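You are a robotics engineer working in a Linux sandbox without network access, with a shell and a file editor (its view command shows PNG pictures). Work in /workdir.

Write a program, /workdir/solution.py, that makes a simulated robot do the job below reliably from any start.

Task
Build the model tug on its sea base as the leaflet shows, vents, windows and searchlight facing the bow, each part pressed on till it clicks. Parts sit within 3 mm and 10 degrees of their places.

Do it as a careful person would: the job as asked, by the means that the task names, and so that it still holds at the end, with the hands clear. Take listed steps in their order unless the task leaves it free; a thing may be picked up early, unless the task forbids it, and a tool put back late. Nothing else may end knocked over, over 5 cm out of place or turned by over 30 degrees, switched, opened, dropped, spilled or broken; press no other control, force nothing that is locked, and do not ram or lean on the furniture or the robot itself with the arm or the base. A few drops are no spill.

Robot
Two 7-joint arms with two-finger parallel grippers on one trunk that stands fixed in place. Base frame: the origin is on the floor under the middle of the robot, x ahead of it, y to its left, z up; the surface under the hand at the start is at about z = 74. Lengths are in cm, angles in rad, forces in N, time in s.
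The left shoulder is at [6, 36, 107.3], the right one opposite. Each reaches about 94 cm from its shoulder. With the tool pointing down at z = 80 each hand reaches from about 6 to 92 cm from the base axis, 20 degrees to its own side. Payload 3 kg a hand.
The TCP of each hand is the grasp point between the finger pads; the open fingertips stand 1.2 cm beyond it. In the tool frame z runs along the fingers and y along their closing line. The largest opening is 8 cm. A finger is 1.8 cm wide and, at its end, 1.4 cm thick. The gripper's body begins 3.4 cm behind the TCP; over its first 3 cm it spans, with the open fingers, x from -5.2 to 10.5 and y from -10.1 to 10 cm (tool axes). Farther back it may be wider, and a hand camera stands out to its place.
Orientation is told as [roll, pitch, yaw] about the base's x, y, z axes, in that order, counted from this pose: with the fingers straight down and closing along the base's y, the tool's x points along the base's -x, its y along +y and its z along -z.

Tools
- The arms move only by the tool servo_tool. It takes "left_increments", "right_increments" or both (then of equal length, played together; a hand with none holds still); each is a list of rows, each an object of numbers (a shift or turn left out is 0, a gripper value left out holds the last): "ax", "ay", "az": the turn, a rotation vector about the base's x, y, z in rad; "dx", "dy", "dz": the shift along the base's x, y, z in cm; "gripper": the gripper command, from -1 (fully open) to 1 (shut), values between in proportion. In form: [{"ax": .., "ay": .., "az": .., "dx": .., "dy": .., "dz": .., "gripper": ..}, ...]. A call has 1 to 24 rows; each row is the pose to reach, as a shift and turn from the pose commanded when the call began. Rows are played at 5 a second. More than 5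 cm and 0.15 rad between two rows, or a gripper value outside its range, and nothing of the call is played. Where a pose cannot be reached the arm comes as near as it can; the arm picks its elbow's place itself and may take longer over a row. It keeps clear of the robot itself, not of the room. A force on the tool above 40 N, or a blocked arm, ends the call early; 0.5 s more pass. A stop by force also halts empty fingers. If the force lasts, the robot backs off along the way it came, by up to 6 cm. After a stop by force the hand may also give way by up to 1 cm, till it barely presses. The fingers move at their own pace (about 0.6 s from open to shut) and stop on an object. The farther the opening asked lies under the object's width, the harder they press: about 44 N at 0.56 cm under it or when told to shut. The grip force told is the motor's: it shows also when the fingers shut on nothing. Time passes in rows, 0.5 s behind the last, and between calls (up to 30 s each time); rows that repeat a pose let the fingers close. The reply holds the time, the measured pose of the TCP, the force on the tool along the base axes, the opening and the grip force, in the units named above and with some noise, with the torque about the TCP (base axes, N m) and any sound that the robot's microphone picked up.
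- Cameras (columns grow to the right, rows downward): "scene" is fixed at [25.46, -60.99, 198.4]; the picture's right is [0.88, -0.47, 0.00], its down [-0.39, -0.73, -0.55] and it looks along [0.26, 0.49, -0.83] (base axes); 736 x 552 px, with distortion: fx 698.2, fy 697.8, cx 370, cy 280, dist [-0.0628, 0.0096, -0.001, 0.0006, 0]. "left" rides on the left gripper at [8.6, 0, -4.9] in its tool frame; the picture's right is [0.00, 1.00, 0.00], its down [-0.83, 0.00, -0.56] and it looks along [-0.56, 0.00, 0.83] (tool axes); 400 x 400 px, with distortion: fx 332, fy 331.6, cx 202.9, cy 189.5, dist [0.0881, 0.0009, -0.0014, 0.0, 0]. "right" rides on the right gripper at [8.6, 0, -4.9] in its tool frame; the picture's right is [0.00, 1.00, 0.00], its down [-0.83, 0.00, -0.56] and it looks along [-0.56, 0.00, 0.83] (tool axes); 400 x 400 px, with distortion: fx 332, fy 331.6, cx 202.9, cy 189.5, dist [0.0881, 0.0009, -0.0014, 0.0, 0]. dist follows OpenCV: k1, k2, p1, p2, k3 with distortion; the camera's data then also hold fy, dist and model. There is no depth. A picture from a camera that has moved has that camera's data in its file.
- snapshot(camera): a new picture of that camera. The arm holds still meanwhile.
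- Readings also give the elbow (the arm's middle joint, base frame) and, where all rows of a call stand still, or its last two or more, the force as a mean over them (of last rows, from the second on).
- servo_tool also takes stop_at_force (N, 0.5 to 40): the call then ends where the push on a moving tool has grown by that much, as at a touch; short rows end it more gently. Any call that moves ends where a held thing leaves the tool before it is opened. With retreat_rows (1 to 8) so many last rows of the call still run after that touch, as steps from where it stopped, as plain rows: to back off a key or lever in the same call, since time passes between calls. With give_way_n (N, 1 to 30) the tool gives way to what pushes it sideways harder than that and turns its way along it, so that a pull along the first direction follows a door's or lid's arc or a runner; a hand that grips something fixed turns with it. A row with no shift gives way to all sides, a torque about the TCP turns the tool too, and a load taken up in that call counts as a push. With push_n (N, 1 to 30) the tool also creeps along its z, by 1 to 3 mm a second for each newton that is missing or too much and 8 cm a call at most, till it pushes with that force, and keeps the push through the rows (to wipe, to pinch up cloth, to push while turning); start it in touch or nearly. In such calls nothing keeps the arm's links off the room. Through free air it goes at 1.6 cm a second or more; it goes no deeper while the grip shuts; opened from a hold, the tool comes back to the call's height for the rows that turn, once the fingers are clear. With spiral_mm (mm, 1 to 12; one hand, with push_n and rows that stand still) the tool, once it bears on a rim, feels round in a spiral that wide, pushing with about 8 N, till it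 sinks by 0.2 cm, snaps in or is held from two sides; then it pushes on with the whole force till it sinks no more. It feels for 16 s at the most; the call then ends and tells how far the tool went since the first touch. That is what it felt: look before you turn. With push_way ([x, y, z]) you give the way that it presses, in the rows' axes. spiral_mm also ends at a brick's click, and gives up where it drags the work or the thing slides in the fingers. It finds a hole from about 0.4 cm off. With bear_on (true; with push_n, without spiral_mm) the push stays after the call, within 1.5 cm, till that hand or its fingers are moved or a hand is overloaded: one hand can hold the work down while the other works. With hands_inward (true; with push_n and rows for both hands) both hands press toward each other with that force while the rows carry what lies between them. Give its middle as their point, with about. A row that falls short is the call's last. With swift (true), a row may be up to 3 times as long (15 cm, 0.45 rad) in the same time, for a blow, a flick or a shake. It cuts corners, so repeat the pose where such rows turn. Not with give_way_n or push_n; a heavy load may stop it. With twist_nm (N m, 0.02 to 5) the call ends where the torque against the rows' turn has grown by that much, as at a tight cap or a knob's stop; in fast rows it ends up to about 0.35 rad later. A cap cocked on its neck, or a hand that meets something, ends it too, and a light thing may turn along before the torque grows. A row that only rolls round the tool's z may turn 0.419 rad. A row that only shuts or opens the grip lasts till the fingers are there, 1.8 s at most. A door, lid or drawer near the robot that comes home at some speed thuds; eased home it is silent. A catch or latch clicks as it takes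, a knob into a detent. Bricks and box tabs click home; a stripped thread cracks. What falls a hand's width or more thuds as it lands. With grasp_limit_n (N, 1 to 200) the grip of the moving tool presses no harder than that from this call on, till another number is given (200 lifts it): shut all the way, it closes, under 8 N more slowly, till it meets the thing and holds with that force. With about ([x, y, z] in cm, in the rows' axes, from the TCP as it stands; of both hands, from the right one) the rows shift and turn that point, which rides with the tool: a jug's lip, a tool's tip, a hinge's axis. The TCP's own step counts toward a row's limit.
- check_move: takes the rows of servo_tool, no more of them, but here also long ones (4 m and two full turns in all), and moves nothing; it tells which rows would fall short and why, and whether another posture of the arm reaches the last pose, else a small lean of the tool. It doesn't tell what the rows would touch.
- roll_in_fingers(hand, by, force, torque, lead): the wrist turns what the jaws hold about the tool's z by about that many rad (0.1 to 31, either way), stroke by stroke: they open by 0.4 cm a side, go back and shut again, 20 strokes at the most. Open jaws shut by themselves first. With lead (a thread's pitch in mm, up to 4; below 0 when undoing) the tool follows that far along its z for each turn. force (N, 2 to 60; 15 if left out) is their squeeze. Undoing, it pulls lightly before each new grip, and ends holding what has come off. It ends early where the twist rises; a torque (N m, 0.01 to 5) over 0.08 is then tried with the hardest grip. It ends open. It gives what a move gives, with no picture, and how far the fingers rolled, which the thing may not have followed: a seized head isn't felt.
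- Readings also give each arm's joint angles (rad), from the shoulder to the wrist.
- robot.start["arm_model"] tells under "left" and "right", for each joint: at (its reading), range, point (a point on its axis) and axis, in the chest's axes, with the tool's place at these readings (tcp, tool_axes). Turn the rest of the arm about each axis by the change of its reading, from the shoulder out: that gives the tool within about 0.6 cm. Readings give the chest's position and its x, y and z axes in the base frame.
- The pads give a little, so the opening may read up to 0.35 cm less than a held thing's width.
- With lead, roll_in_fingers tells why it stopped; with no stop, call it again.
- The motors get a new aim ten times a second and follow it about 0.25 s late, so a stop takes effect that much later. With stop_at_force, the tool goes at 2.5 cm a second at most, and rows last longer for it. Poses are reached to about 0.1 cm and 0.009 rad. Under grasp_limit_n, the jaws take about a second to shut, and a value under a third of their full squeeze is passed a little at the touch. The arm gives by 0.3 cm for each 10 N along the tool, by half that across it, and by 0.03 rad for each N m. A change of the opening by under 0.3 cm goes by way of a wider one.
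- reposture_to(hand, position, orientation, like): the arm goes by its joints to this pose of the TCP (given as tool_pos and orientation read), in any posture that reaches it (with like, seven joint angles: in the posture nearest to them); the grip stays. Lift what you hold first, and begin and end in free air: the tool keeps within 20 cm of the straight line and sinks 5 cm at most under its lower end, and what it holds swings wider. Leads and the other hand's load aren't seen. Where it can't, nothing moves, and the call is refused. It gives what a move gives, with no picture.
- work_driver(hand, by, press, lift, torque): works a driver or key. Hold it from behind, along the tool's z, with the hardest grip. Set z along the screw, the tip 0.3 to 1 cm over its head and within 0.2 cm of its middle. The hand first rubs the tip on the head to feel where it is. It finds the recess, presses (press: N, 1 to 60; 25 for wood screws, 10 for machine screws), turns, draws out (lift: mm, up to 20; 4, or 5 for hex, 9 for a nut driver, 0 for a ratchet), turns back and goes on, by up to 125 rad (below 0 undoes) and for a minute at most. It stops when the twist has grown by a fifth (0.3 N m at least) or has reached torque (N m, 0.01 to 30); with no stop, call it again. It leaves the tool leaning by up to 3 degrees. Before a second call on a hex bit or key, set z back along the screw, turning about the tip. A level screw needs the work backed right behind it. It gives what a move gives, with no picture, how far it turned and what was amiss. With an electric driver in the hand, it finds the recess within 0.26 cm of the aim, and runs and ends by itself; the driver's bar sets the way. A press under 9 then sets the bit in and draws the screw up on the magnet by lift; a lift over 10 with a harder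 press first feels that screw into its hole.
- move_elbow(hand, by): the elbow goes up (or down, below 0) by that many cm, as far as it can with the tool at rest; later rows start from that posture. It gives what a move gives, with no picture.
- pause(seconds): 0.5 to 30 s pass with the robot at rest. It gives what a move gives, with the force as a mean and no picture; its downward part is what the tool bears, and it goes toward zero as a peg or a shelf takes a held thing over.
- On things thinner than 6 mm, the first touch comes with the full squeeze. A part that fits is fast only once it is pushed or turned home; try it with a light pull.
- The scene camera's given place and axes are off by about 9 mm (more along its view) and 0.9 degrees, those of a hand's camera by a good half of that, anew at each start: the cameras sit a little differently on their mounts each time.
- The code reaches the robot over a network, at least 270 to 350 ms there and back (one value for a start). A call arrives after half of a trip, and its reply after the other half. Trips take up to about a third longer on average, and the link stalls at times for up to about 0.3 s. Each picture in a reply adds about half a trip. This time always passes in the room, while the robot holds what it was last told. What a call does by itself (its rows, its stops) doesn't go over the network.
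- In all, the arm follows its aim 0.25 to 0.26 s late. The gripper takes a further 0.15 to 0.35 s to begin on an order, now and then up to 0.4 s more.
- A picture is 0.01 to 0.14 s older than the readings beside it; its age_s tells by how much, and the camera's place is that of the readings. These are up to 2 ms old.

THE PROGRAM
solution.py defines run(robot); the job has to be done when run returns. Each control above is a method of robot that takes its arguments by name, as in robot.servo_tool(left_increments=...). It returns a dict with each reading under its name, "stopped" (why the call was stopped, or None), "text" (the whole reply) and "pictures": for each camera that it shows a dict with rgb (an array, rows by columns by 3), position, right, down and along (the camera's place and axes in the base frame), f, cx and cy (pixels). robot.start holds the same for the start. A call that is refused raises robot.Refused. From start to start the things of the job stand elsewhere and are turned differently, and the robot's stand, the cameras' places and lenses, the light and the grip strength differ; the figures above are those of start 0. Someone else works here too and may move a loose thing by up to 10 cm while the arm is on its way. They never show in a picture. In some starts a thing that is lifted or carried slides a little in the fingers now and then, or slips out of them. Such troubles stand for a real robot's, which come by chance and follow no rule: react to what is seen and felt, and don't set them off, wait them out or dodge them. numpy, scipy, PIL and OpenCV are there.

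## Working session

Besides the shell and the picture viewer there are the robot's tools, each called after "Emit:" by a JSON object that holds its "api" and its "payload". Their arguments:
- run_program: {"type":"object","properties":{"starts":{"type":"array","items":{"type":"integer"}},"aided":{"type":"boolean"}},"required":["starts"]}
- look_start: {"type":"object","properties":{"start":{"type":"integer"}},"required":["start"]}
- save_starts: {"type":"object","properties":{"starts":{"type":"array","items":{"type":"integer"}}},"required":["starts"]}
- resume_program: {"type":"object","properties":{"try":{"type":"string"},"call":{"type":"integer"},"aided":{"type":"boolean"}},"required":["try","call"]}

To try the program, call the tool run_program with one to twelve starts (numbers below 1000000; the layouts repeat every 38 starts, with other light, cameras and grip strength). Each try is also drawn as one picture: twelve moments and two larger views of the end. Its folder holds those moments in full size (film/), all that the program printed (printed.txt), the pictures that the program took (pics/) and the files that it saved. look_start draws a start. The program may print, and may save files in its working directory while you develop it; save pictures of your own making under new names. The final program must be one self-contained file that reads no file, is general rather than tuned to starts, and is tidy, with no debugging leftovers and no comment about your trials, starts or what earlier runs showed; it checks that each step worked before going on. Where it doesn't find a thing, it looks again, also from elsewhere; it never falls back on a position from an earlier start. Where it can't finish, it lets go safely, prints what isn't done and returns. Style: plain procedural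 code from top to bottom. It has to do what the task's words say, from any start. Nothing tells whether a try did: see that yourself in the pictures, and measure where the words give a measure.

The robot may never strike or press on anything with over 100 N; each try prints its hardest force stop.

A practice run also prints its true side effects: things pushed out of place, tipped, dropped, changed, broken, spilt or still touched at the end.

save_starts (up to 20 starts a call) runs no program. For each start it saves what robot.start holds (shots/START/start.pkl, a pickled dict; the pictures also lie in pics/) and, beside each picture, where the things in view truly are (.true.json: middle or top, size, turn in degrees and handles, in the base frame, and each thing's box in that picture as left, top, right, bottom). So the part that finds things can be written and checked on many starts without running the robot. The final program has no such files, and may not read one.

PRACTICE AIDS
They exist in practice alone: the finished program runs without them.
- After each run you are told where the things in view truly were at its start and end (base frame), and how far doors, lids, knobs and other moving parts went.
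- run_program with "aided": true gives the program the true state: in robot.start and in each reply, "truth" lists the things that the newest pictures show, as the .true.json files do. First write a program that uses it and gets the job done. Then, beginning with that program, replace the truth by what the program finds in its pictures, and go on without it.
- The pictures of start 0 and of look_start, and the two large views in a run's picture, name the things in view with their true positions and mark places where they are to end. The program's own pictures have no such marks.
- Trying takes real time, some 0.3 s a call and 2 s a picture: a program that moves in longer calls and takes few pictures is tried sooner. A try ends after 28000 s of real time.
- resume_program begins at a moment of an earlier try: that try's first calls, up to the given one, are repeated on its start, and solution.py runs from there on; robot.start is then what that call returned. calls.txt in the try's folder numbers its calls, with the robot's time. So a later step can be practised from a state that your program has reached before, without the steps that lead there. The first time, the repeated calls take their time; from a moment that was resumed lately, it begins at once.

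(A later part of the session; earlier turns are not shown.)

```bash
cd /workdir && grep -h -o "heard: [a-z, ]*" runs/*/trace.txt runs/*/printed.txt | sort | uniq -c; sed -n '215,221p' runs/010_start11/calls.txt | cut -c1-200; cat > dev/x1.py <<'EOF'
import numpy as np
OUT=[]
def run(robot):
    h='left'
    def go(tag,n=3,g=None,**kw):
        row={k:kw.pop(k) for k in list(kw) if k in('dx','dy','dz','ax','ay','az')}
        if g is not None: row['gripper']=g
        r=robot.servo_tool(left_increments=[row]*n,**kw)
        hd=[l for l in r['text'].split('\n') if l.startswith('heard')]
        print(tag,r[h+'_tool_pos'],np.round(np.degrees(r[h+'_orientation']),1),'F',r[h+'_wrist_force'],'T',r[h+'_torque'],r[h+'_gripper_width'],hd or '',(r['stopped'] or '')[:60])
        return r,' '.join(hd)
    go('fast',dz=-0.5)
    for k in range(14):
        r,hd=go('down',dz=-0.08)
        if 'snap' in hd or r[h+'_wrist_force'][2]>14: break
    go('still'); go('up',dz=0.1); go('up',dz=0.1)
    for k in range(8):
        r,hd=go('side',dx=0.05)
        if 'pop' in hd: break
    go('back',dx=-0.05*(k+1)); go('press',dz=-0.3); go('up',dz=0.3)
    for k in range(8):
        r,hd=go('yaw',az=0.006)
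        if 'pop' in hd: break
    go('back',az=-0.006*(k+1)); go('press',dz=-0.3); go('up',dz=0.3)
    for k in range(8):
        r,hd=go('pull',dz=0.08)
        if 'pop' in hd: break
EOF
cp dev/x1.py solution.py
```

```text
      6 heard: pop
     20 heard: snap
      6 heard: snap, pop
      3 heard: snap, pop, snap
      1 heard: snap, snap
      1 heard: thud
215 567.9 s snapshot
216 570.9 s servo_tool
217 571.3 s snapshot
218 573.5 s servo_tool
219 575.4 s servo_tool
220 577.4 s servo_tool
221 579.2 s servo_tool
```

Emit:
{"api": "resume_program", "payload": {"try": "010_start11", "call": 218}}

```text
start 11: the program ran to its end; ended at 624 s after 41 calls; force stops 0; side effects: wj tug roof is still touched; picture: runs/011_start11/film.png
truly, at the start (base frame, cm): model sea base middle [62.2, 3.0, 75.6], turned -90.0 degrees; model hull middle [77.2, 3.5, 76.0], turned 92.0 degrees; deckhouse middle [72.7, 28.6, 75.5], turned -15.0 degrees; wheelhouse middle [47.2, 12.7, 75.5], turned -38.0 degrees; wheelhouse roof middle [49.6, 27.2, 75.1], turned 46.0 degrees; cowl vent middle [66.5, -33.2, 75.9], turned 147.0 degrees; cowl vent middle [48.6, 7.7, 75.9], turned 135.0 degrees; model smokestack middle [78.8, -13.3, 76.9], turned 119.0 degrees; lifeboat middle [49.5, -5.9, 74.6], turned -24.0 degrees; model winch middle [61.7, -18.3, 75.0], turned 103.0 degrees; model mast middle [57.4, -24.4, 78.8], turned 33.0 degrees; model buoy middle [56.6, 25.0, 75.9], turned -73.0 degrees; black-based power valve middle [70.1, -39.1, 79.6], turned -125.0 degrees; small green-based valve middle [64.1, -39.1, 77.5], turned -110.0 degrees; black-based power valve middle [76.5, -39.1, 79.6], turned -65.0 degrees; pointer knob middle [56.2, -40.0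, 75.0], turned -55.0 degrees
truly, at the end (base frame, cm): model sea base middle [62.2, 3.0, 75.6], turned -90.0 degrees; model hull middle [63.4, 3.1, 78.4], turned -90.0 degrees; deckhouse middle [63.4, 3.1, 81.0], turned -90.0 degrees; wheelhouse middle [63.3, -1.8, 83.9], turned -90.0 degrees; wheelhouse roof middle [63.3, -1.9, 86.1], turned -90.0 degrees; cowl vent middle [64.4, 5.2, 83.6], turned -90.0 degrees; cowl vent middle [62.3, 5.3, 83.6], turned -90.0 degrees; model smokestack middle [63.4, 2.0, 84.7], turned -90.0 degrees; lifeboat middle [63.4, 8.2, 82.3], turned 90.0 degrees; model winch middle [61.7, -18.3, 75.0], turned 103.0 degrees; model mast middle [57.4, -24.4, 78.8], turned 33.0 degrees; model buoy middle [56.6, 25.0, 75.9], turned -73.0 degrees; model leaflet middle [93.4, 3.0, 91.3], turned -90.0 degrees; pointer knob middle [56.2, -46.6, 75.0], turned -115.0 degrees; pointer knob middle [56.2, -40.0, 75.0], turned -55.0 degrees; pilot lens middle [56.2, -52.8, 75.1], turned 90.0 degrees
 [-0.11, 0.08, 0.01] 3.95  
side [63.38, -2.1, 85.8] [  0.1   1.8 -90.3] F [-2.2, -2.4, 0.0] T [-0.14, 0.09, 0.0] 3.95  
side [63.39, -2.1, 85.8] [  0.1   1.8 -90.3] F [-1.3, -2.6, 0.1] T [-0.11, 0.1, 0.01] 3.95  
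side [63.4, -2.1, 85.8] [  0.    1.7 -90.3] F [-3.9, -2.7, 0.4] T [-0.15, 0.17, 0.03] 3.95  
side [63.42, -2.11, 85.79] [ -0.2   1.9 -90.3] F [-5.5, -2.2, 0.0] T [-0.07, 0.24, 0.03] 3.95  
back [63.29, -2.1, 85.81] [  0.5   1.6 -90.3] F [2.0, -3.5, -1.6] T [-0.2, -0.06, -0.04] 3.95  
press [63.31, -2.1, 85.76] [  0.3   1.6 -90.3] F [-0.8, -2.3, 4.1] T [-0.15, 0.05, 0.0] 3.95  
up [63.3, -2.1, 85.79] [  0.4   1.6 -90.3] F [1.5, -3.9, -0.4] T [-0.16, -0.04, 0.0] 3.95  
yaw [63.3, -2.1, 85.8] [  0.4   1.6 -90.3] F [1.0, -3.9, -1.9] T [-0.18, -0.09, -0.03] 3.95  
yaw [63.32, -2.07, 85.89] [  0.4   1.5 -89.8] F [-0.6, -2.5, -0.7] T [-0.08, 0.0, -0.01] 3.95  
yaw [63.31, -2.09, 85.89] [  0.7   1.7 -89.3] F [0.6, -0.8, -0.5] T [-0.08, 0.03, -0.01] 3.95  
yaw [63.33, -2.08, 85.9] [  0.5   1.6 -89. ] F [0.1, -2.8, -0.4] T [-0.13, 0.01, -0.03] 3.95  
yaw [63.33, -2.08, 85.9] [  0.5   1.6 -89. ] F [-0.3, -3.4, -0.7] T [-0.13, 0.02, 0.0] 3.95  
yaw [63.34, -2.1, 85.9] [  0.4   1.7 -88.3] F [-1.2, -2.6, -0.3] T [-0.15, 0.03, -0.03] 3.95  
yaw [63.34, -2.09, 85.9] [  0.4   1.7 -88.3] F [-0.7, -3.6, -0.3] T [-0.14, 0.05, -0.02] 3.95  
yaw [63.31, -2.09, 85.9] [  0.7   1.7 -87.8] F [-1.1, -2.7, -0.3] T [-0.15, 0.03, -0.03] 3.95  
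back [63.27, -2.07, 85.9] [  0.6   1.6 -90.2] F [1.5, -1.9, -0.4] T [-0.11, -0.05, -0.02] 3.95  
press [63.33, -2.09, 85.76] [  0.5   1.4 -90.3] F [0.0, -2.7, 2.5] T [-0.13, -0.01, -0.03] 3.95  
up [63.32, -2.09, 85.79] [  0.5   1.5 -90.3] F [0.3, -3.9, -2.2] T [-0.18, -0.01, -0.01] 3.95  
pull [63.3, -2.08, 85.96] [  0.5   1.4 -90.3] F [0.1, -4.2, -1.7] T [-0.15, 0.02, -0.01] 3.95  
pull [63.3, -2.08, 85.97] [  0.5   1.4 -90.3] F [-0.3, -4.1, -0.7] T [-0.12, -0.03, 0.0] 3.95  
pull [63.29, -2.07, 86.0] [  0.6   1.4 -90.3] F [1.3, -3.6, -1.9] T [-0.17, -0.01, -0.03] 3.95  
pull [63.27, -2.06, 86.04] [  0.6   1.4 -90.3] F [0.8, -3.6, -2.6] T [-0.15, -0.03, -0.03] 3.95  
pull [63.32, -1.99, 86.26] [  0.6   1.7 -90.2] F [0.0, 0.0, -0.6] T [-0.03, 0.0, -0.01] 3.95  
pull [63.3, -2.01, 86.24] [  0.5   1.7 -90.2] F [0.4, -1.1, -0.2] T [-0.03, 0.02, -0.03] 3.95  
pull [63.31, -1.98, 86.44] [  0.6   1.7 -90.2] F [-0.3, 0.7, -0.9] T [0.0, 0.01, 0.0] 3.95  
pull [63.28, -1.99, 86.5] [  0.6   1.7 -90.2] F [0.1, -0.1, 0.1] T [0.0, 0.0, 0.0] 3.95
```

```bash
cd /workdir && head -22 runs/011_start11/printed.txt | cut -c1-150; grep -h -B1 "snap, snap\|snap, pop, snap" runs/*/trace.txt runs/*/printed.txt | cut -c1-60,200-420
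```

```text
fast [63.34, -1.98, 86.24] [  0.4   1.9 -90.2] F [0.2, 0.3, -1.0] T [0.01, 0.01, -0.07] 3.95  
down [63.35, -1.98, 86.25] [  0.4   1.9 -90.2] F [0.9, -0.7, 0.1] T [-0.03, -0.01, -0.02] 3.95  
down [63.36, -2.0, 86.14] [  0.4   1.9 -90.2] F [0.0, -0.3, 0.3] T [-0.01, 0.01, 0.0] 3.95  
down [63.35, -2.05, 86.06] [  0.4   1.9 -90.2] F [1.0, -1.9, 0.5] T [-0.01, 0.01, -0.02] 3.95  
down [63.35, -2.06, 85.96] [  0.4   1.9 -90.2] F [-0.1, -2.2, 0.0] T [-0.04, -0.01, -0.07] 3.95  
down [63.31, -1.99, 85.96] [  0.4   1.9 -90.2] F [1.0, -0.1, 1.2] T [-0.02, 0.0, 0.02] 3.95 ['heard: pop'] 
down [63.31, -2.03, 85.89] [  0.4   1.9 -90.2] F [-0.2, -0.3, 0.7] T [-0.03, 0.04, -0.01] 3.95  
down [63.3, -2.1, 85.76] [  0.4   1.7 -90.2] F [1.1, -3.2, 3.0] T [-0.11, 0.01, 0.0] 3.95 ['heard: snap'] 
still [63.3, -2.1, 85.76] [  0.4   1.7 -90.2] F [0.8, -2.0, 2.1] T [-0.13, 0.0, -0.02] 3.95  
up [63.28, -2.09, 85.77] [  0.5   1.7 -90.2] F [2.1, -3.5, 1.2] T [-0.14, -0.09, -0.01] 3.95  
up [63.29, -2.08, 85.79] [  0.4   1.6 -90.3] F [1.4, -4.2, -1.3] T [-0.19, -0.07, -0.02] 3.95  
side [63.29, -2.08, 85.79] [  0.4   1.6 -90.3] F [1.0, -5.1, -1.6] T [-0.15, -0.04, 0.0] 3.95  
side [63.3, -2.11, 85.8] [  0.3   1.8 -90.3] F [-0.8, -2.7, 0.3] T [-0.14, 0.02, -0.04] 3.95  
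side [63.3, -2.11, 85.8] [  0.3   1.8 -90.2] F [-0.7, -3.5, -0.7] T [-0.14, 0.01, -0.01] 3.95  
side [63.38, -2.1, 85.81] [  0.1   1.8 -90.3] F [-1.6, -2.9, 0.0] T [-0.11, 0.08, 0.01] 3.95  
side [63.38, -2.1, 85.8] [  0.1   1.8 -90.3] F [-2.2, -2.4, 0.0] T [-0.14, 0.09, 0.0] 3.95  
side [63.39, -2.1, 85.8] [  0.1   1.8 -90.3] F [-1.3, -2.6, 0.1] T [-0.11, 0.1, 0.01] 3.95  
side [63.4, -2.1, 85.8] [  0.    1.7 -90.3] F [-3.9, -2.7, 0.4] T [-0.15, 0.17, 0.03] 3.95  
side [63.42, -2.11, 85.79] [ -0.2   1.9 -90.3] F [-5.5, -2.2, 0.0] T [-0.07, 0.24, 0.03] 3.95  
back [63.29, -2.1, 85.81] [  0.5   1.6 -90.3] F [2.0, -3.5, -1.6] T [-0.2, -0.06, -0.04] 3.95  
press [63.31, -2.1, 85.76] [  0.3   1.6 -90.3] F [-0.8, -2.3, 4.1] T [-0.15, 0.05, 0.0] 3.95  
up [63.3, -2.1, 85.79] [  0.4   1.6 -90.3] F [1.5, -3.9, -0.4] T [-0.16, -0.04, 0.0] 3.95  
221   579     > servo l {'push_n': 20} [63.41, -2.12, 85.53]
222   581     > servo l {'push_n': 14, 'spiral_mm': 3} [63.3pose is now the measured one ['the left tool went since the first touch: [-0.08, -0.01, 0.06]', 'heard: snap, pop, snap', 'stopped in row 5 (left hand): it sank and bears again, or is held from two sides; the commanded po
--
234   619     > servo l {'push_n': 20} [63.31, -2.12, 85.47]
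235   621     > servo l {'push_n': 14, 'spiral_mm': 3} [63.2ose is now the measured one ['the left tool went since the first touch: [-0.04, 0.01, 0.06]', 'heard: snap, snap', 'stopped in row 4 (left hand): it sank and bears again, or is held from two sides; the commanded pose is n
--
   truth [([50.7, 2.6, 83.7], -164.0, 0, [82.2, 85.3])]
spiral2 t 429.3 [50.34, 2.66, 83.58] [0.002, 0.018, -2.859]  snap', 'stopped in row 4 (left hand): it sank and bears again, or is held from two sides; the comm']
--
push4 t 488.1 [50.43, 2.8, 86.05] [0.005, 0.0, 0.285] F [-0.
push8 t 490.1 [50.38, 2.72, 85.65] [0.003, 0.002, 0.285] F [
```

```bash
cd /workdir && cat > dev/xh.py <<'EOF'
import numpy as np
def mk(robot,h):
    def go(tag,n=3,g=None,ramp=False,**kw):
        row={k:kw.pop(k) for k in list(kw) if k in('dx','dy','dz','ax','ay','az')}
        rows=[{k:v*(min(1,(i+1)/(n-2)) if ramp else 1) for k,v in row.items()} for i in range(n)]
        if g is not None: rows=[dict(r,gripper=g) for r in rows]
        if 'push_n' in kw: kw['push_way']=[0,0,-1]
        try: r=robot.servo_tool(**{h+'_increments':rows},**kw)
        except robot.Refused as e: print(tag,'refused',e); return None,''
        hd=[l for l in r['text'].split('\n') if l.startswith('heard')]
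        print(tag,r[h+'_tool_pos'],np.round(np.degrees(r[h+'_orientation']),1),'F',r[h+'_wrist_force'],'T',r[h+'_torque'],r[h+'_gripper_width'],hd or '',(r['stopped'] or '')[:60])
        return r,' '.join(hd)
    return go
EOF
cat dev/xh.py - > solution.py <<'EOF'
def run(robot):
    go=mk(robot,'left')
    go('gw',8,push_n=6,give_way_n=1); go('still'); go('gw',8,push_n=10,give_way_n=1); go('still')
    go('open',g=-0.3); go('up',8,dz=3.5,ramp=True); go('shut',g=1)
    go('over',5,dy=-0.8,dz=-1.0,ramp=True)
    go('tip',6,push_n=6); go('tip',6,push_n=12); go('up',dz=1)
EOF
```

```text
(no output)
```

Emit:
{"api": "resume_program", "payload": {"try": "010_start11", "call": 218}}

```text
start 11: the program ran to its end; ended at 585 s after 11 calls; force stops 0; side effects: none; picture: runs/012_start11/film.png
truly, at the start (base frame, cm): model sea base middle [62.2, 3.0, 75.6], turned -90.0 degrees; model hull middle [77.2, 3.5, 76.0], turned 92.0 degrees; deckhouse middle [72.7, 28.6, 75.5], turned -15.0 degrees; wheelhouse middle [47.2, 12.7, 75.5], turned -38.0 degrees; wheelhouse roof middle [49.6, 27.2, 75.1], turned 46.0 degrees; cowl vent middle [66.5, -33.2, 75.9], turned 147.0 degrees; cowl vent middle [48.6, 7.7, 75.9], turned 135.0 degrees; model smokestack middle [78.8, -13.3, 76.9], turned 119.0 degrees; lifeboat middle [49.5, -5.9, 74.6], turned -24.0 degrees; model winch middle [61.7, -18.3, 75.0], turned 103.0 degrees; model mast middle [57.4, -24.4, 78.8], turned 33.0 degrees; model buoy middle [56.6, 25.0, 75.9], turned -73.0 degrees; black-based power valve middle [70.1, -39.1, 79.6], turned -125.0 degrees; small green-based valve middle [64.1, -39.1, 77.5], turned -110.0 degrees; black-based power valve middle [76.5, -39.1,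 79.6], turned -65.0 degrees; pointer knob middle [56.2, -40.0, 75.0], turned -55.0 degrees
truly, at the end (base frame, cm): model sea base middle [62.2, 3.0, 75.6], turned -90.0 degrees; model hull middle [63.4, 3.0, 78.4], turned -90.0 degrees; deckhouse middle [63.4, 3.0, 81.0], turned -90.0 degrees; wheelhouse middle [63.4, -2.0, 83.2], turned -90.0 degrees; wheelhouse roof middle [63.4, -2.0, 85.4], turned -90.0 degrees; cowl vent middle [64.4, 5.2, 83.6], turned -90.0 degrees; cowl vent middle [62.3, 5.2, 83.6], turned -90.0 degrees; model smokestack middle [63.4, 2.0, 84.7], turned -90.0 degrees; lifeboat middle [63.4, 8.1, 82.3], turned 90.0 degrees; model winch middle [61.7, -18.3, 75.0], turned 103.0 degrees; model mast middle [57.4, -24.4, 78.8], turned 33.0 degrees; model buoy middle [56.6, 25.0, 75.9], turned -73.0 degrees; model leaflet middle [93.4, 3.0, 91.3], turned -90.0 degrees; pointer knob middle [56.2, -46.6, 75.0], turned -115.0 degrees; pointer knob middle [56.2, -40.0, 75.0], turned -55.0 degrees; pilot lens middle [56.2, -52.8, 75.1], turned 90.0 degrees
gw [63.32, -2.08, 85.77] [  0.4   1.7 -90.2] F [0.5, -0.6, 4.7] T [-0.07, 0.09, -0.07] 3.95 ['heard: snap, pop'] 
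still [63.32, -2.08, 85.77] [  0.4   1.7 -90.2] F [1.1, -1.6, 6.1] T [-0.11, 0.07, -0.02] 3.95  
gw [63.34, -2.09, 85.75] [  0.3   1.7 -90.2] F [-1.0, 0.4, 10.9] T [-0.04, 0.16, 0.0] 3.95 ['heard: pop'] 
still [63.35, -2.09, 85.76] [  0.4   1.7 -90.2] F [-1.0, 0.2, 11.4] T [-0.02, 0.18, -0.01] 3.95 ['heard: snap'] 
open [63.33, -2.1, 85.8] [  0.3   1.6 -90.2] F [0.1, 0.3, 1.0] T [-0.01, -0.01, 0.0] 5.23  
up [63.32, -2.1, 88.61] [  0.3   1.6 -90.2] F [-0.1, 0.6, 0.6] T [-0.03, 0.03, -0.01] 5.23  
shut [63.31, -2.1, 88.6] [  0.3   1.6 -90.2] F [-0.8, -0.3, 0.4] T [0.04, -0.01, 0.01] 0.0  
over [63.35, -2.81, 87.78] [  0.4   1.6 -90.2] F [1.0, -0.7, 2.0] T [-0.02, 0.0, -0.03] 0.0  
tip [63.38, -2.85, 87.77] [  0.4   1.6 -90.2] F [-1.6, 0.4, 5.2] T [0.01, 0.01, 0.02] 0.0  
tip [63.4, -2.88, 87.72] [  0.6   1.5 -90.2] F [-2.4, 0.4, 11.7] T [0.02, 0.02, -0.02] 0.0 ['heard: pop'] 
up [63.3, -2.74, 88.01] [  0.3   1.7 -90.2] F [0.6, -0.4, -0.4] T [0.0, 0.0, 0.01] 0.0 ['heard: snap']
```

```bash
cd /workdir && cat dev/xh.py - > solution.py <<'EOF'
def run(robot):
    go=mk(robot,'left')
    go('gw',8,push_n=6,give_way_n=1); go('still'); go('gw',8,push_n=10,give_way_n=1); go('still')
    go('open',g=-0.3); go('shut',g=1,grasp_limit_n=10); go('still')
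    for k in range(12):
        r,hd=go('pull',dz=0.06)
        if 'pop' in hd: break
    go('up',dz=0.3)
    r=robot.snapshot(camera='left'); print([(t['name'],t['centre'][2]) for t in r['truth'] if 'wheel' in t['name']]); print([t for t in r['truth'] if 'roof' in t['name']])
    go('down',6,dz=-0.3-0.06*k,ramp=True); go('open',g=-0.3); go('up',8,dz=2.5,ramp=True); go('narrow',g=0.65,grasp_limit_n=200)
    go('down',5,dz=-1.2,ramp=True)
    for k in range(14):
        r,hd=go('tip',dz=-0.08)
        if r['left_wrist_force'][2]>16: break
    go('up',6,dz=1,ramp=True)
EOF
```

```text
(no output)
```

Emit:
{"api": "resume_program", "payload": {"try": "010_start11", "call": 218, "aided": true}}

```text
start 11: the program ran to its end; ended at 630 s after 40 calls; force stops 0; side effects: wj tug roof is still touched; picture: runs/013_start11/film.png
truly, at the start (base frame, cm): model sea base middle [62.2, 3.0, 75.6], turned -90.0 degrees; model hull middle [77.2, 3.5, 76.0], turned 92.0 degrees; deckhouse middle [72.7, 28.6, 75.5], turned -15.0 degrees; wheelhouse middle [47.2, 12.7, 75.5], turned -38.0 degrees; wheelhouse roof middle [49.6, 27.2, 75.1], turned 46.0 degrees; cowl vent middle [66.5, -33.2, 75.9], turned 147.0 degrees; cowl vent middle [48.6, 7.7, 75.9], turned 135.0 degrees; model smokestack middle [78.8, -13.3, 76.9], turned 119.0 degrees; lifeboat middle [49.5, -5.9, 74.6], turned -24.0 degrees; model winch middle [61.7, -18.3, 75.0], turned 103.0 degrees; model mast middle [57.4, -24.4, 78.8], turned 33.0 degrees; model buoy middle [56.6, 25.0, 75.9], turned -73.0 degrees; black-based power valve middle [70.1, -39.1, 79.6], turned -125.0 degrees; small green-based valve middle [64.1, -39.1, 77.5], turned -110.0 degrees; black-based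 power valve middle [76.5, -39.1, 79.6], turned -65.0 degrees; pointer knob middle [56.2, -40.0, 75.0], turned -55.0 degrees
truly, at the end (base frame, cm): model sea base middle [62.2, 3.0, 75.6], turned -90.0 degrees; model hull middle [63.4, 3.0, 78.4], turned -90.0 degrees; deckhouse middle [63.4, 3.0, 81.0], turned -90.0 degrees; wheelhouse middle [63.4, -1.9, 83.2], turned -91.0 degrees; wheelhouse roof middle [63.3, -1.9, 85.4], turned -90.0 degrees; cowl vent middle [64.4, 5.2, 83.6], turned -90.0 degrees; cowl vent middle [62.3, 5.2, 83.6], turned -90.0 degrees; model smokestack middle [63.4, 2.0, 84.7], turned -90.0 degrees; lifeboat middle [63.4, 8.1, 82.3], turned 90.0 degrees; model winch middle [61.7, -18.3, 75.0], turned 103.0 degrees; model mast middle [57.4, -24.4, 78.8], turned 33.0 degrees; model buoy middle [56.6, 25.0, 75.9], turned -73.0 degrees; model leaflet middle [93.4, 3.0, 91.3], turned -90.0 degrees; pointer knob middle [56.2, -46.6, 75.0], turned -115.0 degrees; pointer knob middle [56.2, -40.0, 75.0], turned -55.0 degrees; pilot lens middle [56.2, -52.8, 75.1], turned 90.0 degrees
7  
pull [63.32, -2.05, 85.79] [  0.5   1.5 -90.2] F [2.0, -1.1, 2.7] T [-0.05, -0.05, -0.01] 3.97  
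pull [63.33, -2.06, 85.79] [  0.4   1.6 -90.2] F [1.1, -0.1, 0.7] T [-0.03, -0.04, 0.02] 3.97  
pull [63.31, -2.04, 85.82] [  0.5   1.5 -90.2] F [3.0, -2.6, -0.5] T [-0.08, -0.12, 0.05] 3.97  
pull [63.31, -2.04, 85.82] [  0.5   1.5 -90.2] F [1.6, -1.6, 1.2] T [-0.05, -0.11, 0.01] 3.97  
up [63.27, -1.98, 86.23] [  0.4   1.6 -90.2] F [-0.1, -0.8, -0.6] T [-0.05, -0.02, -0.01] 3.97  
[('wheelhouse', 83.6), ('wheelhouse roof', 85.9)]
[{'name': 'wheelhouse roof', 'centre': [63.3, -1.9, 85.9], 'size': [3.9, 4.0, 2.3], 'yaw': -90.0, 'tilt': 0, 'foot_top_z': [84.7, 87.0]}]
down [63.35, -2.1, 85.68] [  0.4   1.6 -90.2] F [-1.7, 1.5, 9.0] T [0.02, 0.04, -0.01] 3.97  
open [63.34, -2.09, 85.69] [  0.3   1.6 -90.2] F [0.6, -0.9, -1.1] T [0.0, -0.02, 0.01] 5.19  
up [63.3, -2.06, 87.68] [  0.3   1.6 -90.2] F [-0.3, 0.3, 0.1] T [-0.03, 0.01, 0.0] 5.19  
narrow [63.29, -2.05, 87.81] [  0.3   1.6 -90.2] F [-0.4, -0.2, -0.7] T [0.04, 0.02, 0.01] 1.42  
down [63.37, -2.01, 86.54] [  0.3   1.6 -90.2] F [1.2, -0.8, 1.3] T [0.0, 0.04, 0.0] 1.41  
tip [63.37, -2.02, 86.54] [  0.3   1.6 -90.2] F [0.8, 0.3, 3.0] T [-0.01, 0.02, 0.0] 1.42  
tip [63.37, -2.03, 86.53] [  0.3   1.5 -90.2] F [-0.1, 0.4, 4.4] T [-0.04, 0.07, -0.01] 1.42  
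tip [63.38, -2.03, 86.53] [  0.3   1.5 -90.2] F [-0.3, 0.0, 4.1] T [-0.02, 0.08, 0.01] 1.42  
tip [63.39, -2.05, 86.52] [  0.3   1.5 -90.2] F [-0.7, 0.3, 5.9] T [-0.06, 0.11, -0.02] 1.43  
tip [63.42, -2.09, 86.48] [  0.3   1.4 -90.2] F [-1.2, 0.1, 7.8] T [-0.08, 0.13, -0.01] 1.43  
tip [63.41, -2.09, 86.48] [  0.3   1.3 -90.2] F [-1.3, 1.0, 9.6] T [-0.08, 0.12, 0.0] 1.43  
tip [63.41, -2.09, 86.48] [  0.3   1.3 -90.2] F [-1.3, 0.5, 9.2] T [-0.07, 0.13, -0.01] 1.43  
tip [63.39, -2.13, 86.46] [  0.4   1.3 -90.2] F [-0.8, 0.0, 13.4] T [-0.07, 0.21, 0.01] 1.42  
tip [63.39, -2.15, 86.48] [  0.3   1.2 -90.2] F [-1.7, -0.4, 13.0] T [-0.07, 0.17, -0.01] 1.43 ['heard: pop'] 
tip [63.39, -2.17, 86.48] [  0.4   1.2 -90.2] F [-1.9, 0.2, 12.2] T [-0.08, 0.14, -0.01] 1.43  
tip [63.37, -2.19, 86.48] [  0.5   1.3 -90.2] F [-0.6, -0.8, 13.3] T [-0.11, 0.17, 0.03] 1.43  
tip [63.4, -2.2, 86.48] [  0.4   1.3 -90.3] F [-1.5, -1.6, 15.8] T [-0.17, 0.21, 0.0] 1.39  
tip [63.42, -2.2, 86.48] [  0.4   1.3 -90.3] F [-4.1, -1.5, 17.6] T [-0.17, 0.39, -0.06] 1.39  
up [63.27, -2.07, 86.52] [  0.5   1.7 -90.2] F [1.8, -1.1, 2.8] T [-0.04, -0.01, 0.01] 1.36 ['heard: snap']
```

```bash
cd /workdir && head -22 runs/013_start11/printed.txt | cut -c1-250
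```

```text
gw [63.32, -2.08, 85.77] [  0.4   1.7 -90.2] F [0.5, -0.6, 4.7] T [-0.07, 0.09, -0.07] 3.95 ['heard: snap, pop'] 
still [63.32, -2.08, 85.77] [  0.4   1.7 -90.2] F [1.1, -1.6, 6.1] T [-0.11, 0.07, -0.02] 3.95  
gw [63.34, -2.09, 85.75] [  0.3   1.7 -90.2] F [-1.0, 0.4, 10.9] T [-0.04, 0.16, 0.0] 3.95 ['heard: pop'] 
still [63.35, -2.09, 85.76] [  0.4   1.7 -90.2] F [-0.2, -0.9, 9.9] T [-0.09, 0.12, -0.02] 3.95 ['heard: snap'] 
open [63.33, -2.1, 85.8] [  0.3   1.6 -90.2] F [0.1, 0.3, 1.0] T [-0.01, -0.01, 0.0] 5.23  
shut [63.33, -2.1, 85.8] [  0.3   1.6 -90.2] F [-0.6, 0.3, 0.7] T [0.02, 0.03, 0.04] 3.97  
still [63.33, -2.1, 85.8] [  0.3   1.6 -90.2] F [-0.2, 0.2, -0.3] T [-0.01, 0.02, -0.01] 3.97  
pull [63.33, -2.11, 85.78] [  0.5   1.5 -90.2] F [-0.4, 0.1, 7.7] T [0.04, 0.01, 0.0] 3.97  
pull [63.34, -2.11, 85.78] [  0.5   1.5 -90.2] F [0.4, -0.6, 8.2] T [-0.01, 0.06, 0.03] 3.97  
pull [63.34, -2.11, 85.78] [  0.5   1.5 -90.2] F [0.0, -0.2, 5.7] T [-0.01, 0.01, 0.0] 3.97  
pull [63.34, -2.11, 85.78] [  0.5   1.5 -90.2] F [-0.5, 0.6, 6.2] T [-0.03, 0.03, 0.01] 3.97  
pull [63.34, -2.11, 85.78] [  0.5   1.5 -90.2] F [-0.3, 0.0, 4.7] T [0.0, 0.03, -0.02] 3.97  
pull [63.33, -2.1, 85.79] [  0.5   1.5 -90.2] F [0.3, -1.0, 2.5] T [-0.02, -0.03, 0.02] 3.97  
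pull [63.33, -2.09, 85.79] [  0.4   1.5 -90.2] F [0.5, -0.5, 3.7] T [-0.02, 0.01, 0.04] 3.97  
pull [63.32, -2.06, 85.79] [  0.5   1.5 -90.2] F [2.9, -1.7, 2.2] T [-0.06, -0.09, -0.01] 3.97  
pull [63.32, -2.05, 85.79] [  0.5   1.5 -90.2] F [2.0, -1.1, 2.7] T [-0.05, -0.05, -0.01] 3.97  
pull [63.33, -2.06, 85.79] [  0.4   1.6 -90.2] F [1.1, -0.1, 0.7] T [-0.03, -0.04, 0.02] 3.97  
pull [63.31, -2.04, 85.82] [  0.5   1.5 -90.2] F [3.0, -2.6, -0.5] T [-0.08, -0.12, 0.05] 3.97  
pull [63.31, -2.04, 85.82] [  0.5   1.5 -90.2] F [1.6, -1.6, 1.2] T [-0.05, -0.11, 0.01] 3.97  
up [63.27, -1.98, 86.23] [  0.4   1.6 -90.2] F [-0.1, -0.8, -0.6] T [-0.05, -0.02, -0.01] 3.97  
[('wheelhouse', 83.6), ('wheelhouse roof', 85.9)]
[{'name': 'wheelhouse roof', 'centre': [63.3, -1.9, 85.9], 'size': [3.9, 4.0, 2.3], 'yaw': -90.0, 'tilt': 0, 'foot_top_z': [84.7, 87.0]}]
```

```bash
cd /workdir && cat dev/xh.py - > solution.py <<'EOF'
def run(robot):
    go=mk(robot,'left')
    go('gw',8,push_n=6,give_way_n=1)
    go('open',g=-0.3); go('level',ax=-0.029,ay=0.006,dz=0.3,dx=0.05); go('still'); go('shut',g=1)
    for f in (6,9,12,15):
        go(f'p{f}',6,push_n=f,give_way_n=1); go('still')
    go('up',8,dz=1.5,ramp=True)
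    r=robot.snapshot(camera='left'); print([(t['name'],t['centre'][2]) for t in r['truth'] if 'wheel' in t['name']])
    for f in (6,9,12,15):
        go(f'p{f}',6,push_n=f,give_way_n=1)
    go('up',8,dz=1.5,ramp=True)
    r=robot.snapshot(camera='left'); print([(t['name'],t['centre'][2]) for t in r['truth'] if 'wheel' in t['name']])
EOF
```

```text
(no output)
```

Emit:
{"api": "resume_program", "payload": {"try": "010_start11", "call": 218, "aided": true}}

```text
start 11: the program ran to its end; ended at 601 s after 21 calls; force stops 0; side effects: wj tug roof is still touched; picture: runs/014_start11/film.png
truly, at the start (base frame, cm): model sea base middle [62.2, 3.0, 75.6], turned -90.0 degrees; model hull middle [77.2, 3.5, 76.0], turned 92.0 degrees; deckhouse middle [72.7, 28.6, 75.5], turned -15.0 degrees; wheelhouse middle [47.2, 12.7, 75.5], turned -38.0 degrees; wheelhouse roof middle [49.6, 27.2, 75.1], turned 46.0 degrees; cowl vent middle [66.5, -33.2, 75.9], turned 147.0 degrees; cowl vent middle [48.6, 7.7, 75.9], turned 135.0 degrees; model smokestack middle [78.8, -13.3, 76.9], turned 119.0 degrees; lifeboat middle [49.5, -5.9, 74.6], turned -24.0 degrees; model winch middle [61.7, -18.3, 75.0], turned 103.0 degrees; model mast middle [57.4, -24.4, 78.8], turned 33.0 degrees; model buoy middle [56.6, 25.0, 75.9], turned -73.0 degrees; black-based power valve middle [70.1, -39.1, 79.6], turned -125.0 degrees; small green-based valve middle [64.1, -39.1, 77.5], turned -110.0 degrees; black-based power valve middle [76.5, -39.1, 79.6], turned -65.0 degrees; pointer knob middle [56.2, -40.0, 75.0], turned -55.0 degrees
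truly, at the end (base frame, cm): model sea base middle [62.2, 3.0, 75.6], turned -90.0 degrees; model hull middle [63.4, 3.1, 78.5], turned -90.0 degrees; deckhouse middle [63.4, 3.1, 81.1], turned -90.0 degrees; wheelhouse middle [63.3, -1.9, 83.7], turned -90.0 degrees; wheelhouse roof middle [63.3, -1.9, 86.0], turned -90.0 degrees; cowl vent middle [64.4, 5.3, 83.7], turned -90.0 degrees; cowl vent middle [62.3, 5.3, 83.7], turned -90.0 degrees; model smokestack middle [63.4, 2.0, 84.8], turned -90.0 degrees; lifeboat middle [63.4, 8.2, 82.4], turned 90.0 degrees; model winch middle [61.7, -18.3, 75.0], turned 103.0 degrees; model mast middle [57.4, -24.4, 78.8], turned 33.0 degrees; model buoy middle [56.6, 25.0, 75.9], turned -73.0 degrees; model leaflet middle [93.4, 3.0, 91.3], turned -90.0 degrees; pointer knob middle [56.2, -46.6, 75.0], turned -115.0 degrees; pointer knob middle [56.2, -40.0, 75.0], turned -55.0 degrees; pilot lens middle [56.2, -52.8, 75.1], turned 90.0 degrees
gw [63.32, -2.08, 85.77] [  0.4   1.7 -90.2] F [0.5, -0.6, 4.7] T [-0.07, 0.09, -0.07] 3.95 ['heard: snap, pop'] 
open [63.31, -2.1, 85.79] [  0.3   1.6 -90.2] F [0.5, -0.2, 0.1] T [-0.02, 0.01, 0.0] 5.24  
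level [63.32, -2.07, 85.89] [  0.    0.2 -90.2] F [-0.4, 0.0, -0.5] T [0.0, 0.0, 0.01] 5.24  
still [63.31, -2.07, 85.88] [  0.    0.2 -90.2] F [0.3, -0.6, -0.3] T [-0.02, 0.0, 0.01] 5.24  
shut [63.33, -2.06, 85.88] [  0.1   0.2 -90.2] F [-0.4, 0.0, -0.5] T [0.07, 0.02, -0.02] 3.94  
p6 [63.33, -2.06, 85.87] [  0.2   0.1 -90.2] F [0.6, 0.4, 4.1] T [0.04, 0.05, 0.02] 3.94  
still [63.33, -2.06, 85.87] [  0.2   0.1 -90.2] F [-0.5, -0.1, 4.5] T [0.01, 0.04, -0.02] 3.94  
p9 [63.33, -2.07, 85.86] [  0.2   0.2 -90.2] F [0.7, 0.3, 8.0] T [0.07, 0.08, -0.01] 3.94  
still [63.33, -2.07, 85.86] [  0.2   0.2 -90.2] F [1.0, 0.6, 8.0] T [0.02, 0.05, -0.05] 3.94  
p12 [63.35, -2.08, 85.84] [  0.1   0.3 -90.2] F [-0.3, -1.1, 12.0] T [-0.07, 0.02, -0.01] 3.94 ['heard: pop'] 
still [63.35, -2.08, 85.85] [  0.1   0.3 -90.2] F [-1.7, 1.0, 16.2] T [0.13, 0.09, 0.02] 3.94 ['heard: snap'] 
p15 [63.33, -2.09, 85.84] [  0.2   0.3 -90.2] F [0.2, 0.2, 13.7] T [0.01, 0.01, -0.04] 3.94 ['heard: pop'] 
still [63.33, -2.09, 85.84] [  0.2   0.3 -90.2] F [-0.8, -0.5, 14.3] T [0.04, 0.07, 0.04] 3.94  
up [63.3, -1.97, 86.42] [  0.    0.4 -90.2] F [2.0, -1.7, -1.9] T [-0.11, -0.1, -0.02] 3.94 ['heard: snap, pop'] 
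[('wheelhouse', 83.7), ('wheelhouse roof', 85.9)]
p6 [63.35, -2.08, 85.87] [  0.    0.4 -90.2] F [0.8, -1.2, 5.7] T [-0.08, -0.02, 0.0] 3.94 ['heard: snap'] 
p9 [63.36, -2.08, 85.86] [  0.    0.4 -90.2] F [0.4, -1.0, 9.9] T [-0.05, -0.02, 0.01] 3.94  
p12 [63.36, -2.09, 85.84] [  0.1   0.4 -90.2] F [0.1, 0.7, 11.8] T [0.01, 0.02, 0.05] 3.94 ['heard: pop'] 
p15 [63.36, -2.1, 85.84] [  0.1   0.4 -90.1] F [-1.9, 1.3, 15.6] T [0.05, 0.04, 0.03] 3.94  
up [63.3, -2.02, 86.43] [  0.    0.5 -90.2] F [1.5, -1.4, -0.5] T [-0.03, -0.09, 0.0] 3.94 ['heard: snap, pop'] 
[('wheelhouse', 83.7), ('wheelhouse roof', 86.0)]
```

```bash
cd /workdir && cat >> dev/xh.py <<'EOF'
def heights(robot,h='left'):
    r=robot.snapshot(camera=h); print('   Z',[(t['name'][-9:],t['centre'][2],t['tilt']) for t in r['truth'] if any(k in t['name'] for k in('wheel','hull','deckh'))])
def brief(robot,h):
    def go(tag,n=3,g=None,ramp=False,quiet=False,**kw):
        row={k:kw.pop(k) for k in list(kw) if k in('dx','dy','dz','ax','ay','az')}
        rows=[{k:v*(min(1,(i+1)/(n-2)) if ramp else 1) for k,v in row.items()} for i in range(n)]
        if g is not None: rows=[dict(r,gripper=g) for r in rows]
        if 'push_n' in kw: kw['push_way']=[0,0,-1]
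        r=robot.servo_tool(**{h+'_increments':rows},**kw)
        hd=' '.join(l[6:] for l in r['text'].split('\n') if l.startswith('heard'))
        line=f"{tag} z{r[h+'_tool_pos'][2]} F{r[h+'_wrist_force']} T{r[h+'_torque']}".replace(', ',' ')
        if hd and quiet and go.last: print('  prev',go.last)
        if hd or not quiet: print(line,hd); go.last=None
        else: go.last=line
        return r,hd
    go.last=None
    return go
EOF
cat dev/xh.py - > solution.py <<'EOF'
def run(robot):
    go=brief(robot,'left')
    go('fast',dz=-0.4)
    def press(top):
        for k in range(40):
            r,hd=go('down',4,dz=-0.07,quiet=True)
            if r['left_wrist_force'][2]>top: break
        print('top',go.last)
    def ease():
        for k in range(20):
            r,hd=go('ease',4,dz=0.07,quiet=True)
            if r['left_wrist_force'][2]<0.5: break
    def pull():
        for k in range(16):
            r,hd=go('pull',4,dz=0.07,quiet=True)
        print('end',go.last); heights(robot)
    press(20); ease(); pull()
    press(7); ease()
    for k in range(14):
        r,hd=go('side',4,dx=0.06,quiet=True)
        if 'pop' in hd: break
    print(k); go('back',dx=-0.06*(k+1)); press(10); ease(); pull()
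EOF
```

```text
(no output)
```

Emit:
{"api": "resume_program", "payload": {"try": "010_start11", "call": 200, "aided": true}}

```text
start 11: the program ran to its end; ended at 740 s after 131 calls; force stops 0; side effects: wj tug bridge is still touched; picture: runs/015_start11/film.png
truly, at the start (base frame, cm): model sea base middle [62.2, 3.0, 75.6], turned -90.0 degrees; model hull middle [77.2, 3.5, 76.0], turned 92.0 degrees; deckhouse middle [72.7, 28.6, 75.5], turned -15.0 degrees; wheelhouse middle [47.2, 12.7, 75.5], turned -38.0 degrees; wheelhouse roof middle [49.6, 27.2, 75.1], turned 46.0 degrees; cowl vent middle [66.5, -33.2, 75.9], turned 147.0 degrees; cowl vent middle [48.6, 7.7, 75.9], turned 135.0 degrees; model smokestack middle [78.8, -13.3, 76.9], turned 119.0 degrees; lifeboat middle [49.5, -5.9, 74.6], turned -24.0 degrees; model winch middle [61.7, -18.3, 75.0], turned 103.0 degrees; model mast middle [57.4, -24.4, 78.8], turned 33.0 degrees; model buoy middle [56.6, 25.0, 75.9], turned -73.0 degrees; black-based power valve middle [70.1, -39.1, 79.6], turned -125.0 degrees; small green-based valve middle [64.1, -39.1, 77.5], turned -110.0 degrees; black-based power valve middle [76.5, -39.1, 79.6], turned -65.0 degrees; pointer knob middle [56.2, -40.0, 75.0], turned -55.0 degrees
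truly, at the end (base frame, cm): model sea base middle [62.3, 3.0, 75.6], turned -90.0 degrees; model hull middle [63.5, 3.0, 78.4], turned -90.0 degrees; deckhouse middle [63.5, 3.0, 81.1], turned -90.0 degrees; wheelhouse middle [63.4, -2.0, 84.3], turned -90.0 degrees; wheelhouse roof middle [49.6, 27.2, 75.1], turned 46.0 degrees; cowl vent middle [64.5, 5.2, 83.7], turned -90.0 degrees; cowl vent middle [62.4, 5.2, 83.7], turned -90.0 degrees; model smokestack middle [63.5, 2.0, 84.8], turned -90.0 degrees; lifeboat middle [63.5, 8.1, 82.4], turned 90.0 degrees; model winch middle [61.7, -18.3, 75.0], turned 103.0 degrees; model mast middle [57.4, -24.4, 78.8], turned 33.0 degrees; model buoy middle [56.6, 25.0, 75.9], turned -73.0 degrees; model leaflet middle [93.4, 3.0, 91.3], turned -90.0 degrees; pointer knob middle [56.2, -46.6, 75.0], turned -115.0 degrees; pointer knob middle [56.2, -40.0, 75.0], turned -55.0 degrees; pilot lens middle [56.2, -52.8, 75.1], turned 90.0 degrees
fast z84.33 F[-0.1 -0.5 0.5] T[0.0 0.01 0.01] 
  prev down z83.89 F[-0.1 -0.9 1.5] T[-0.02 0.04 -0.01]
down z83.81 F[0.4 -0.2 1.2] T[0.11 -0.07 -0.02]  snap
  prev down z83.8 F[-2.6 2.9 10.2] T[0.15 0.04 0.02]
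down z83.79 F[-2.0 2.0 12.0] T[0.15 0.0 0.05]  pop
  prev down z83.78 F[-3.9 2.3 16.4] T[0.22 0.1 0.07]
down z83.73 F[-5.0 4.2 19.3] T[0.21 0.1 0.07]  pop
top down z83.72 F[-6.8 2.9 20.7] T[0.11 0.04 0.07]
  prev ease z83.71 F[-5.8 2.8 19.4] T[0.08 0.01 0.08]
ease z83.72 F[-4.6 2.1 15.7] T[0.04 0.0 0.09]  snap
ease z83.7 F[-4.3 2.1 16.3] T[0.05 0.01 0.09]  pop
ease z83.72 F[-4.6 2.1 15.0] T[0.05 -0.03 0.07]  snap
  prev pull z83.93 F[-0.5 -0.3 -1.5] T[-0.06 0.05 0.02]
pull z84.11 F[-1.6 -0.1 -0.2] T[-0.01 -0.03 -0.01]  pop
end pull z84.79 F[0.1 0.0 -0.3] T[0.01 0.01 0.0]
   Z [('odel hull', 78.4, 0), ('deckhouse', 81.1, 0), ('heelhouse', 84.3, 1), ('ouse roof', 75.1, 0)]
  prev down z83.85 F[-1.0 -1.1 1.7] T[-0.02 -0.05 -0.01]
down z83.79 F[1.3 -0.8 2.3] T[0.04 -0.06 0.03]  snap
top down z83.74 F[-2.9 1.8 8.6] T[-0.01 -0.07 0.07]
  prev side z83.79 F[-7.9 0.9 3.5] T[0.09 0.29 0.27]
side z83.81 F[-8.1 -0.3 2.7] T[0.09 0.3 0.28]  pop
9
back z83.83 F[2.9 -2.7 0.7] T[0.02 -0.16 0.04]  snap
top down z83.74 F[-1.8 1.7 10.1] T[-0.02 -0.05 0.05]
  prev pull z84.17 F[3.6 -1.4 -3.5] T[-0.2 -0.15 0.04]
pull z84.39 F[2.2 -0.2 -0.7] T[-0.01 -0.06 0.01]  pop
end pull z84.83 F[0.0 -0.1 -0.1] T[-0.02 0.02 -0.01]
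   Z [('odel hull', 78.4, 0), ('deckhouse', 81.1, 0), ('heelhouse', 84.3, 1), ('ouse roof', 75.1, 0)]
```

```bash
cd /workdir && cat >> dev/xh.py <<'EOF'
def goto(robot,h,go,p,g=None):
    r=robot.servo_tool(**{h+'_increments':[{}]*2})
    d=np.array(p)-r[h+'_tool_pos']; n=int(np.linalg.norm(d)/2)+3
    return go('goto',n,g=g,ramp=True,quiet=True,dx=float(d[0]),dy=float(d[1]),dz=float(d[2]))
EOF
cat dev/xh.py - > solution.py <<'EOF'
def run(robot):
    go=brief(robot,'left'); h='left'
    go('fast',dz=-0.4)
    def press(top,tag='down'):
        for k in range(40):
            r,hd=go(tag,4,dz=-0.08,quiet=True)
            if r['left_wrist_force'][2]>top or 'pop' in hd: break
        print('top',go.last)
    def ease():
        for k in range(20):
            r,hd=go('ease',4,dz=0.1,quiet=True)
            if r['left_wrist_force'][2]<0.7: break
    press(14); ease(); go('open',g=-0.15)
    goto(robot,h,go,(63.4,-2,90)); goto(robot,h,go,(63.4,2,90),g=1); goto(robot,h,go,(63.4,2,89))
    press(16,'stack'); ease()
    goto(robot,h,go,(63.4,2,90)); goto(robot,h,go,(63.4,9,90),g=-0.2); goto(robot,h,go,(63.4,9,82.3)); go('shut',g=1,grasp_limit_n=20)
    press(10,'deckhouse'); ease(); go('open',g=-0.2)
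    goto(robot,h,go,(63.4,9,86)); goto(robot,h,go,(63.4,12.8,86),g=1); goto(robot,h,go,(63.4,12.8,81.4))
    press(10,'hull'); ease(); heights(robot)
EOF
```

```text
(no output)
```

Emit:
{"api": "resume_program", "payload": {"try": "010_start11", "call": 200, "aided": true}}

```text
start 11: the program ran to its end; ended at 685 s after 99 calls; force stops 0; side effects: wj tug hull is still touched; picture: runs/016_start11/film.png
truly, at the start (base frame, cm): model sea base middle [62.2, 3.0, 75.6], turned -90.0 degrees; model hull middle [77.2, 3.5, 76.0], turned 92.0 degrees; deckhouse middle [72.7, 28.6, 75.5], turned -15.0 degrees; wheelhouse middle [47.2, 12.7, 75.5], turned -38.0 degrees; wheelhouse roof middle [49.6, 27.2, 75.1], turned 46.0 degrees; cowl vent middle [66.5, -33.2, 75.9], turned 147.0 degrees; cowl vent middle [48.6, 7.7, 75.9], turned 135.0 degrees; model smokestack middle [78.8, -13.3, 76.9], turned 119.0 degrees; lifeboat middle [49.5, -5.9, 74.6], turned -24.0 degrees; model winch middle [61.7, -18.3, 75.0], turned 103.0 degrees; model mast middle [57.4, -24.4, 78.8], turned 33.0 degrees; model buoy middle [56.6, 25.0, 75.9], turned -73.0 degrees; black-based power valve middle [70.1, -39.1, 79.6], turned -125.0 degrees; small green-based valve middle [64.1, -39.1, 77.5], turned -110.0 degrees; black-based power valve middle [76.5, -39.1, 79.6], turned -65.0 degrees; pointer knob middle [56.2, -40.0, 75.0], turned -55.0 degrees
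truly, at the end (base frame, cm): model sea base middle [62.2, 3.0, 75.6], turned -90.0 degrees; model hull middle [63.4, 3.0, 78.4], turned -90.0 degrees; deckhouse middle [63.4, 3.0, 81.0], turned -90.0 degrees; wheelhouse middle [63.4, -2.0, 83.2], turned -90.0 degrees; wheelhouse roof middle [49.6, 27.2, 75.1], turned 46.0 degrees; cowl vent middle [62.3, 5.2, 83.6], turned -90.0 degrees; model smokestack middle [63.4, 2.0, 84.6], turned -90.0 degrees; model winch middle [61.7, -18.3, 75.0], turned 103.0 degrees; model mast middle [57.4, -24.4, 78.8], turned 33.0 degrees; model buoy middle [56.6, 25.0, 75.9], turned -73.0 degrees; model leaflet middle [93.4, 3.0, 91.3], turned -90.0 degrees; pointer knob middle [56.2, -46.6, 75.0], turned -115.0 degrees; pointer knob middle [56.2, -40.0, 75.0], turned -55.0 degrees; pilot lens middle [56.2, -52.8, 75.1], turned 90.0 degrees; small green-based valve middle [64.1, -45.5, 77.5], turned -60.0 degrees; small green-based valve middle [64.1, -39.1, 77.5], turned -110.0 degrees
fast z84.33 F[-0.1 -0.5 0.5] T[0.0 0.01 0.01] 
  prev down z83.9 F[0.8 -0.1 1.9] T[0.05 -0.04 0.03]
down z83.8 F[1.5 0.3 1.0] T[0.1 -0.08 -0.01]  snap
  prev down z83.79 F[-4.1 2.5 10.1] T[0.16 0.07 0.02]
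down z83.78 F[-3.3 1.8 11.6] T[0.17 0.05 0.05]  pop
top None
open z83.87 F[0.5 0.2 1.1] T[-0.04 -0.03 -0.01] 
  prev stack z88.77 F[0.6 0.5 1.1] T[0.0 -0.03 0.0]
stack z88.68 F[-0.1 0.6 0.5] T[0.03 -0.07 -0.03]  snap
top stack z88.67 F[-3.1 1.6 16.2] T[0.11 0.03 0.01]
shut z82.41 F[0.1 -0.6 2.9] T[0.01 0.03 0.02]  snap
top deckhouse z82.41 F[-3.3 2.6 11.0] T[0.07 0.06 -0.05]
open z82.58 F[-0.2 0.2 -0.6] T[0.01 0.01 0.01] 
top hull z81.15 F[-4.4 1.5 10.3] T[0.07 0.03 0.0]
   Z [('odel hull', 78.4, 0), ('deckhouse', 81.0, 0), ('heelhouse', 83.2, 0), ('ouse roof', 75.1, 0)]
```

```bash
cd /workdir && cat >> dev/xh.py <<'EOF'
def tools(robot,h):
    go=brief(robot,h)
    def press(top,tag='down',step=0.1):
        for k in range(40):
            r,hd=go(tag,4,dz=-step,quiet=True)
            if r[h+'_wrist_force'][2]>top or 'pop' in hd: break
        print('top',go.last)
    def touch(tag,x,y,z,top=3):
        goto(robot,h,go,(x,y,90),g=1); goto(robot,h,go,(x,y,z+1.2+0.35)); press(top,tag); goto(robot,h,go,(x,y,90))
    return go,press,touch
EOF
cat dev/xh.py - > solution.py <<'EOF'
def run(robot):
    h='left'; go,press,touch=tools(robot,h)
    goto(robot,h,go,(63.4,-2,90))
    def all_():
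        touch('stack',63.4,2,87.43); touch('vent',65.6,5.2,85.45); touch('vent2',61.2,5.2,85.45); touch('life',63.4,8.3,82.93); touch('W',63.4,-2,84.72)
    all_()
    touch('W hard',63.4,-2,84.72,20)
    touch('life',63.4,8.3,82.93); all_(); touch('hull',63.4,12.8,79.9)
    goto(robot,h,go,(63.4,9,90),g=-0.2); goto(robot,h,go,(63.4,9,82.3)); go('shut',g=1,grasp_limit_n=20)
EOF
```

```text
(no output)
```

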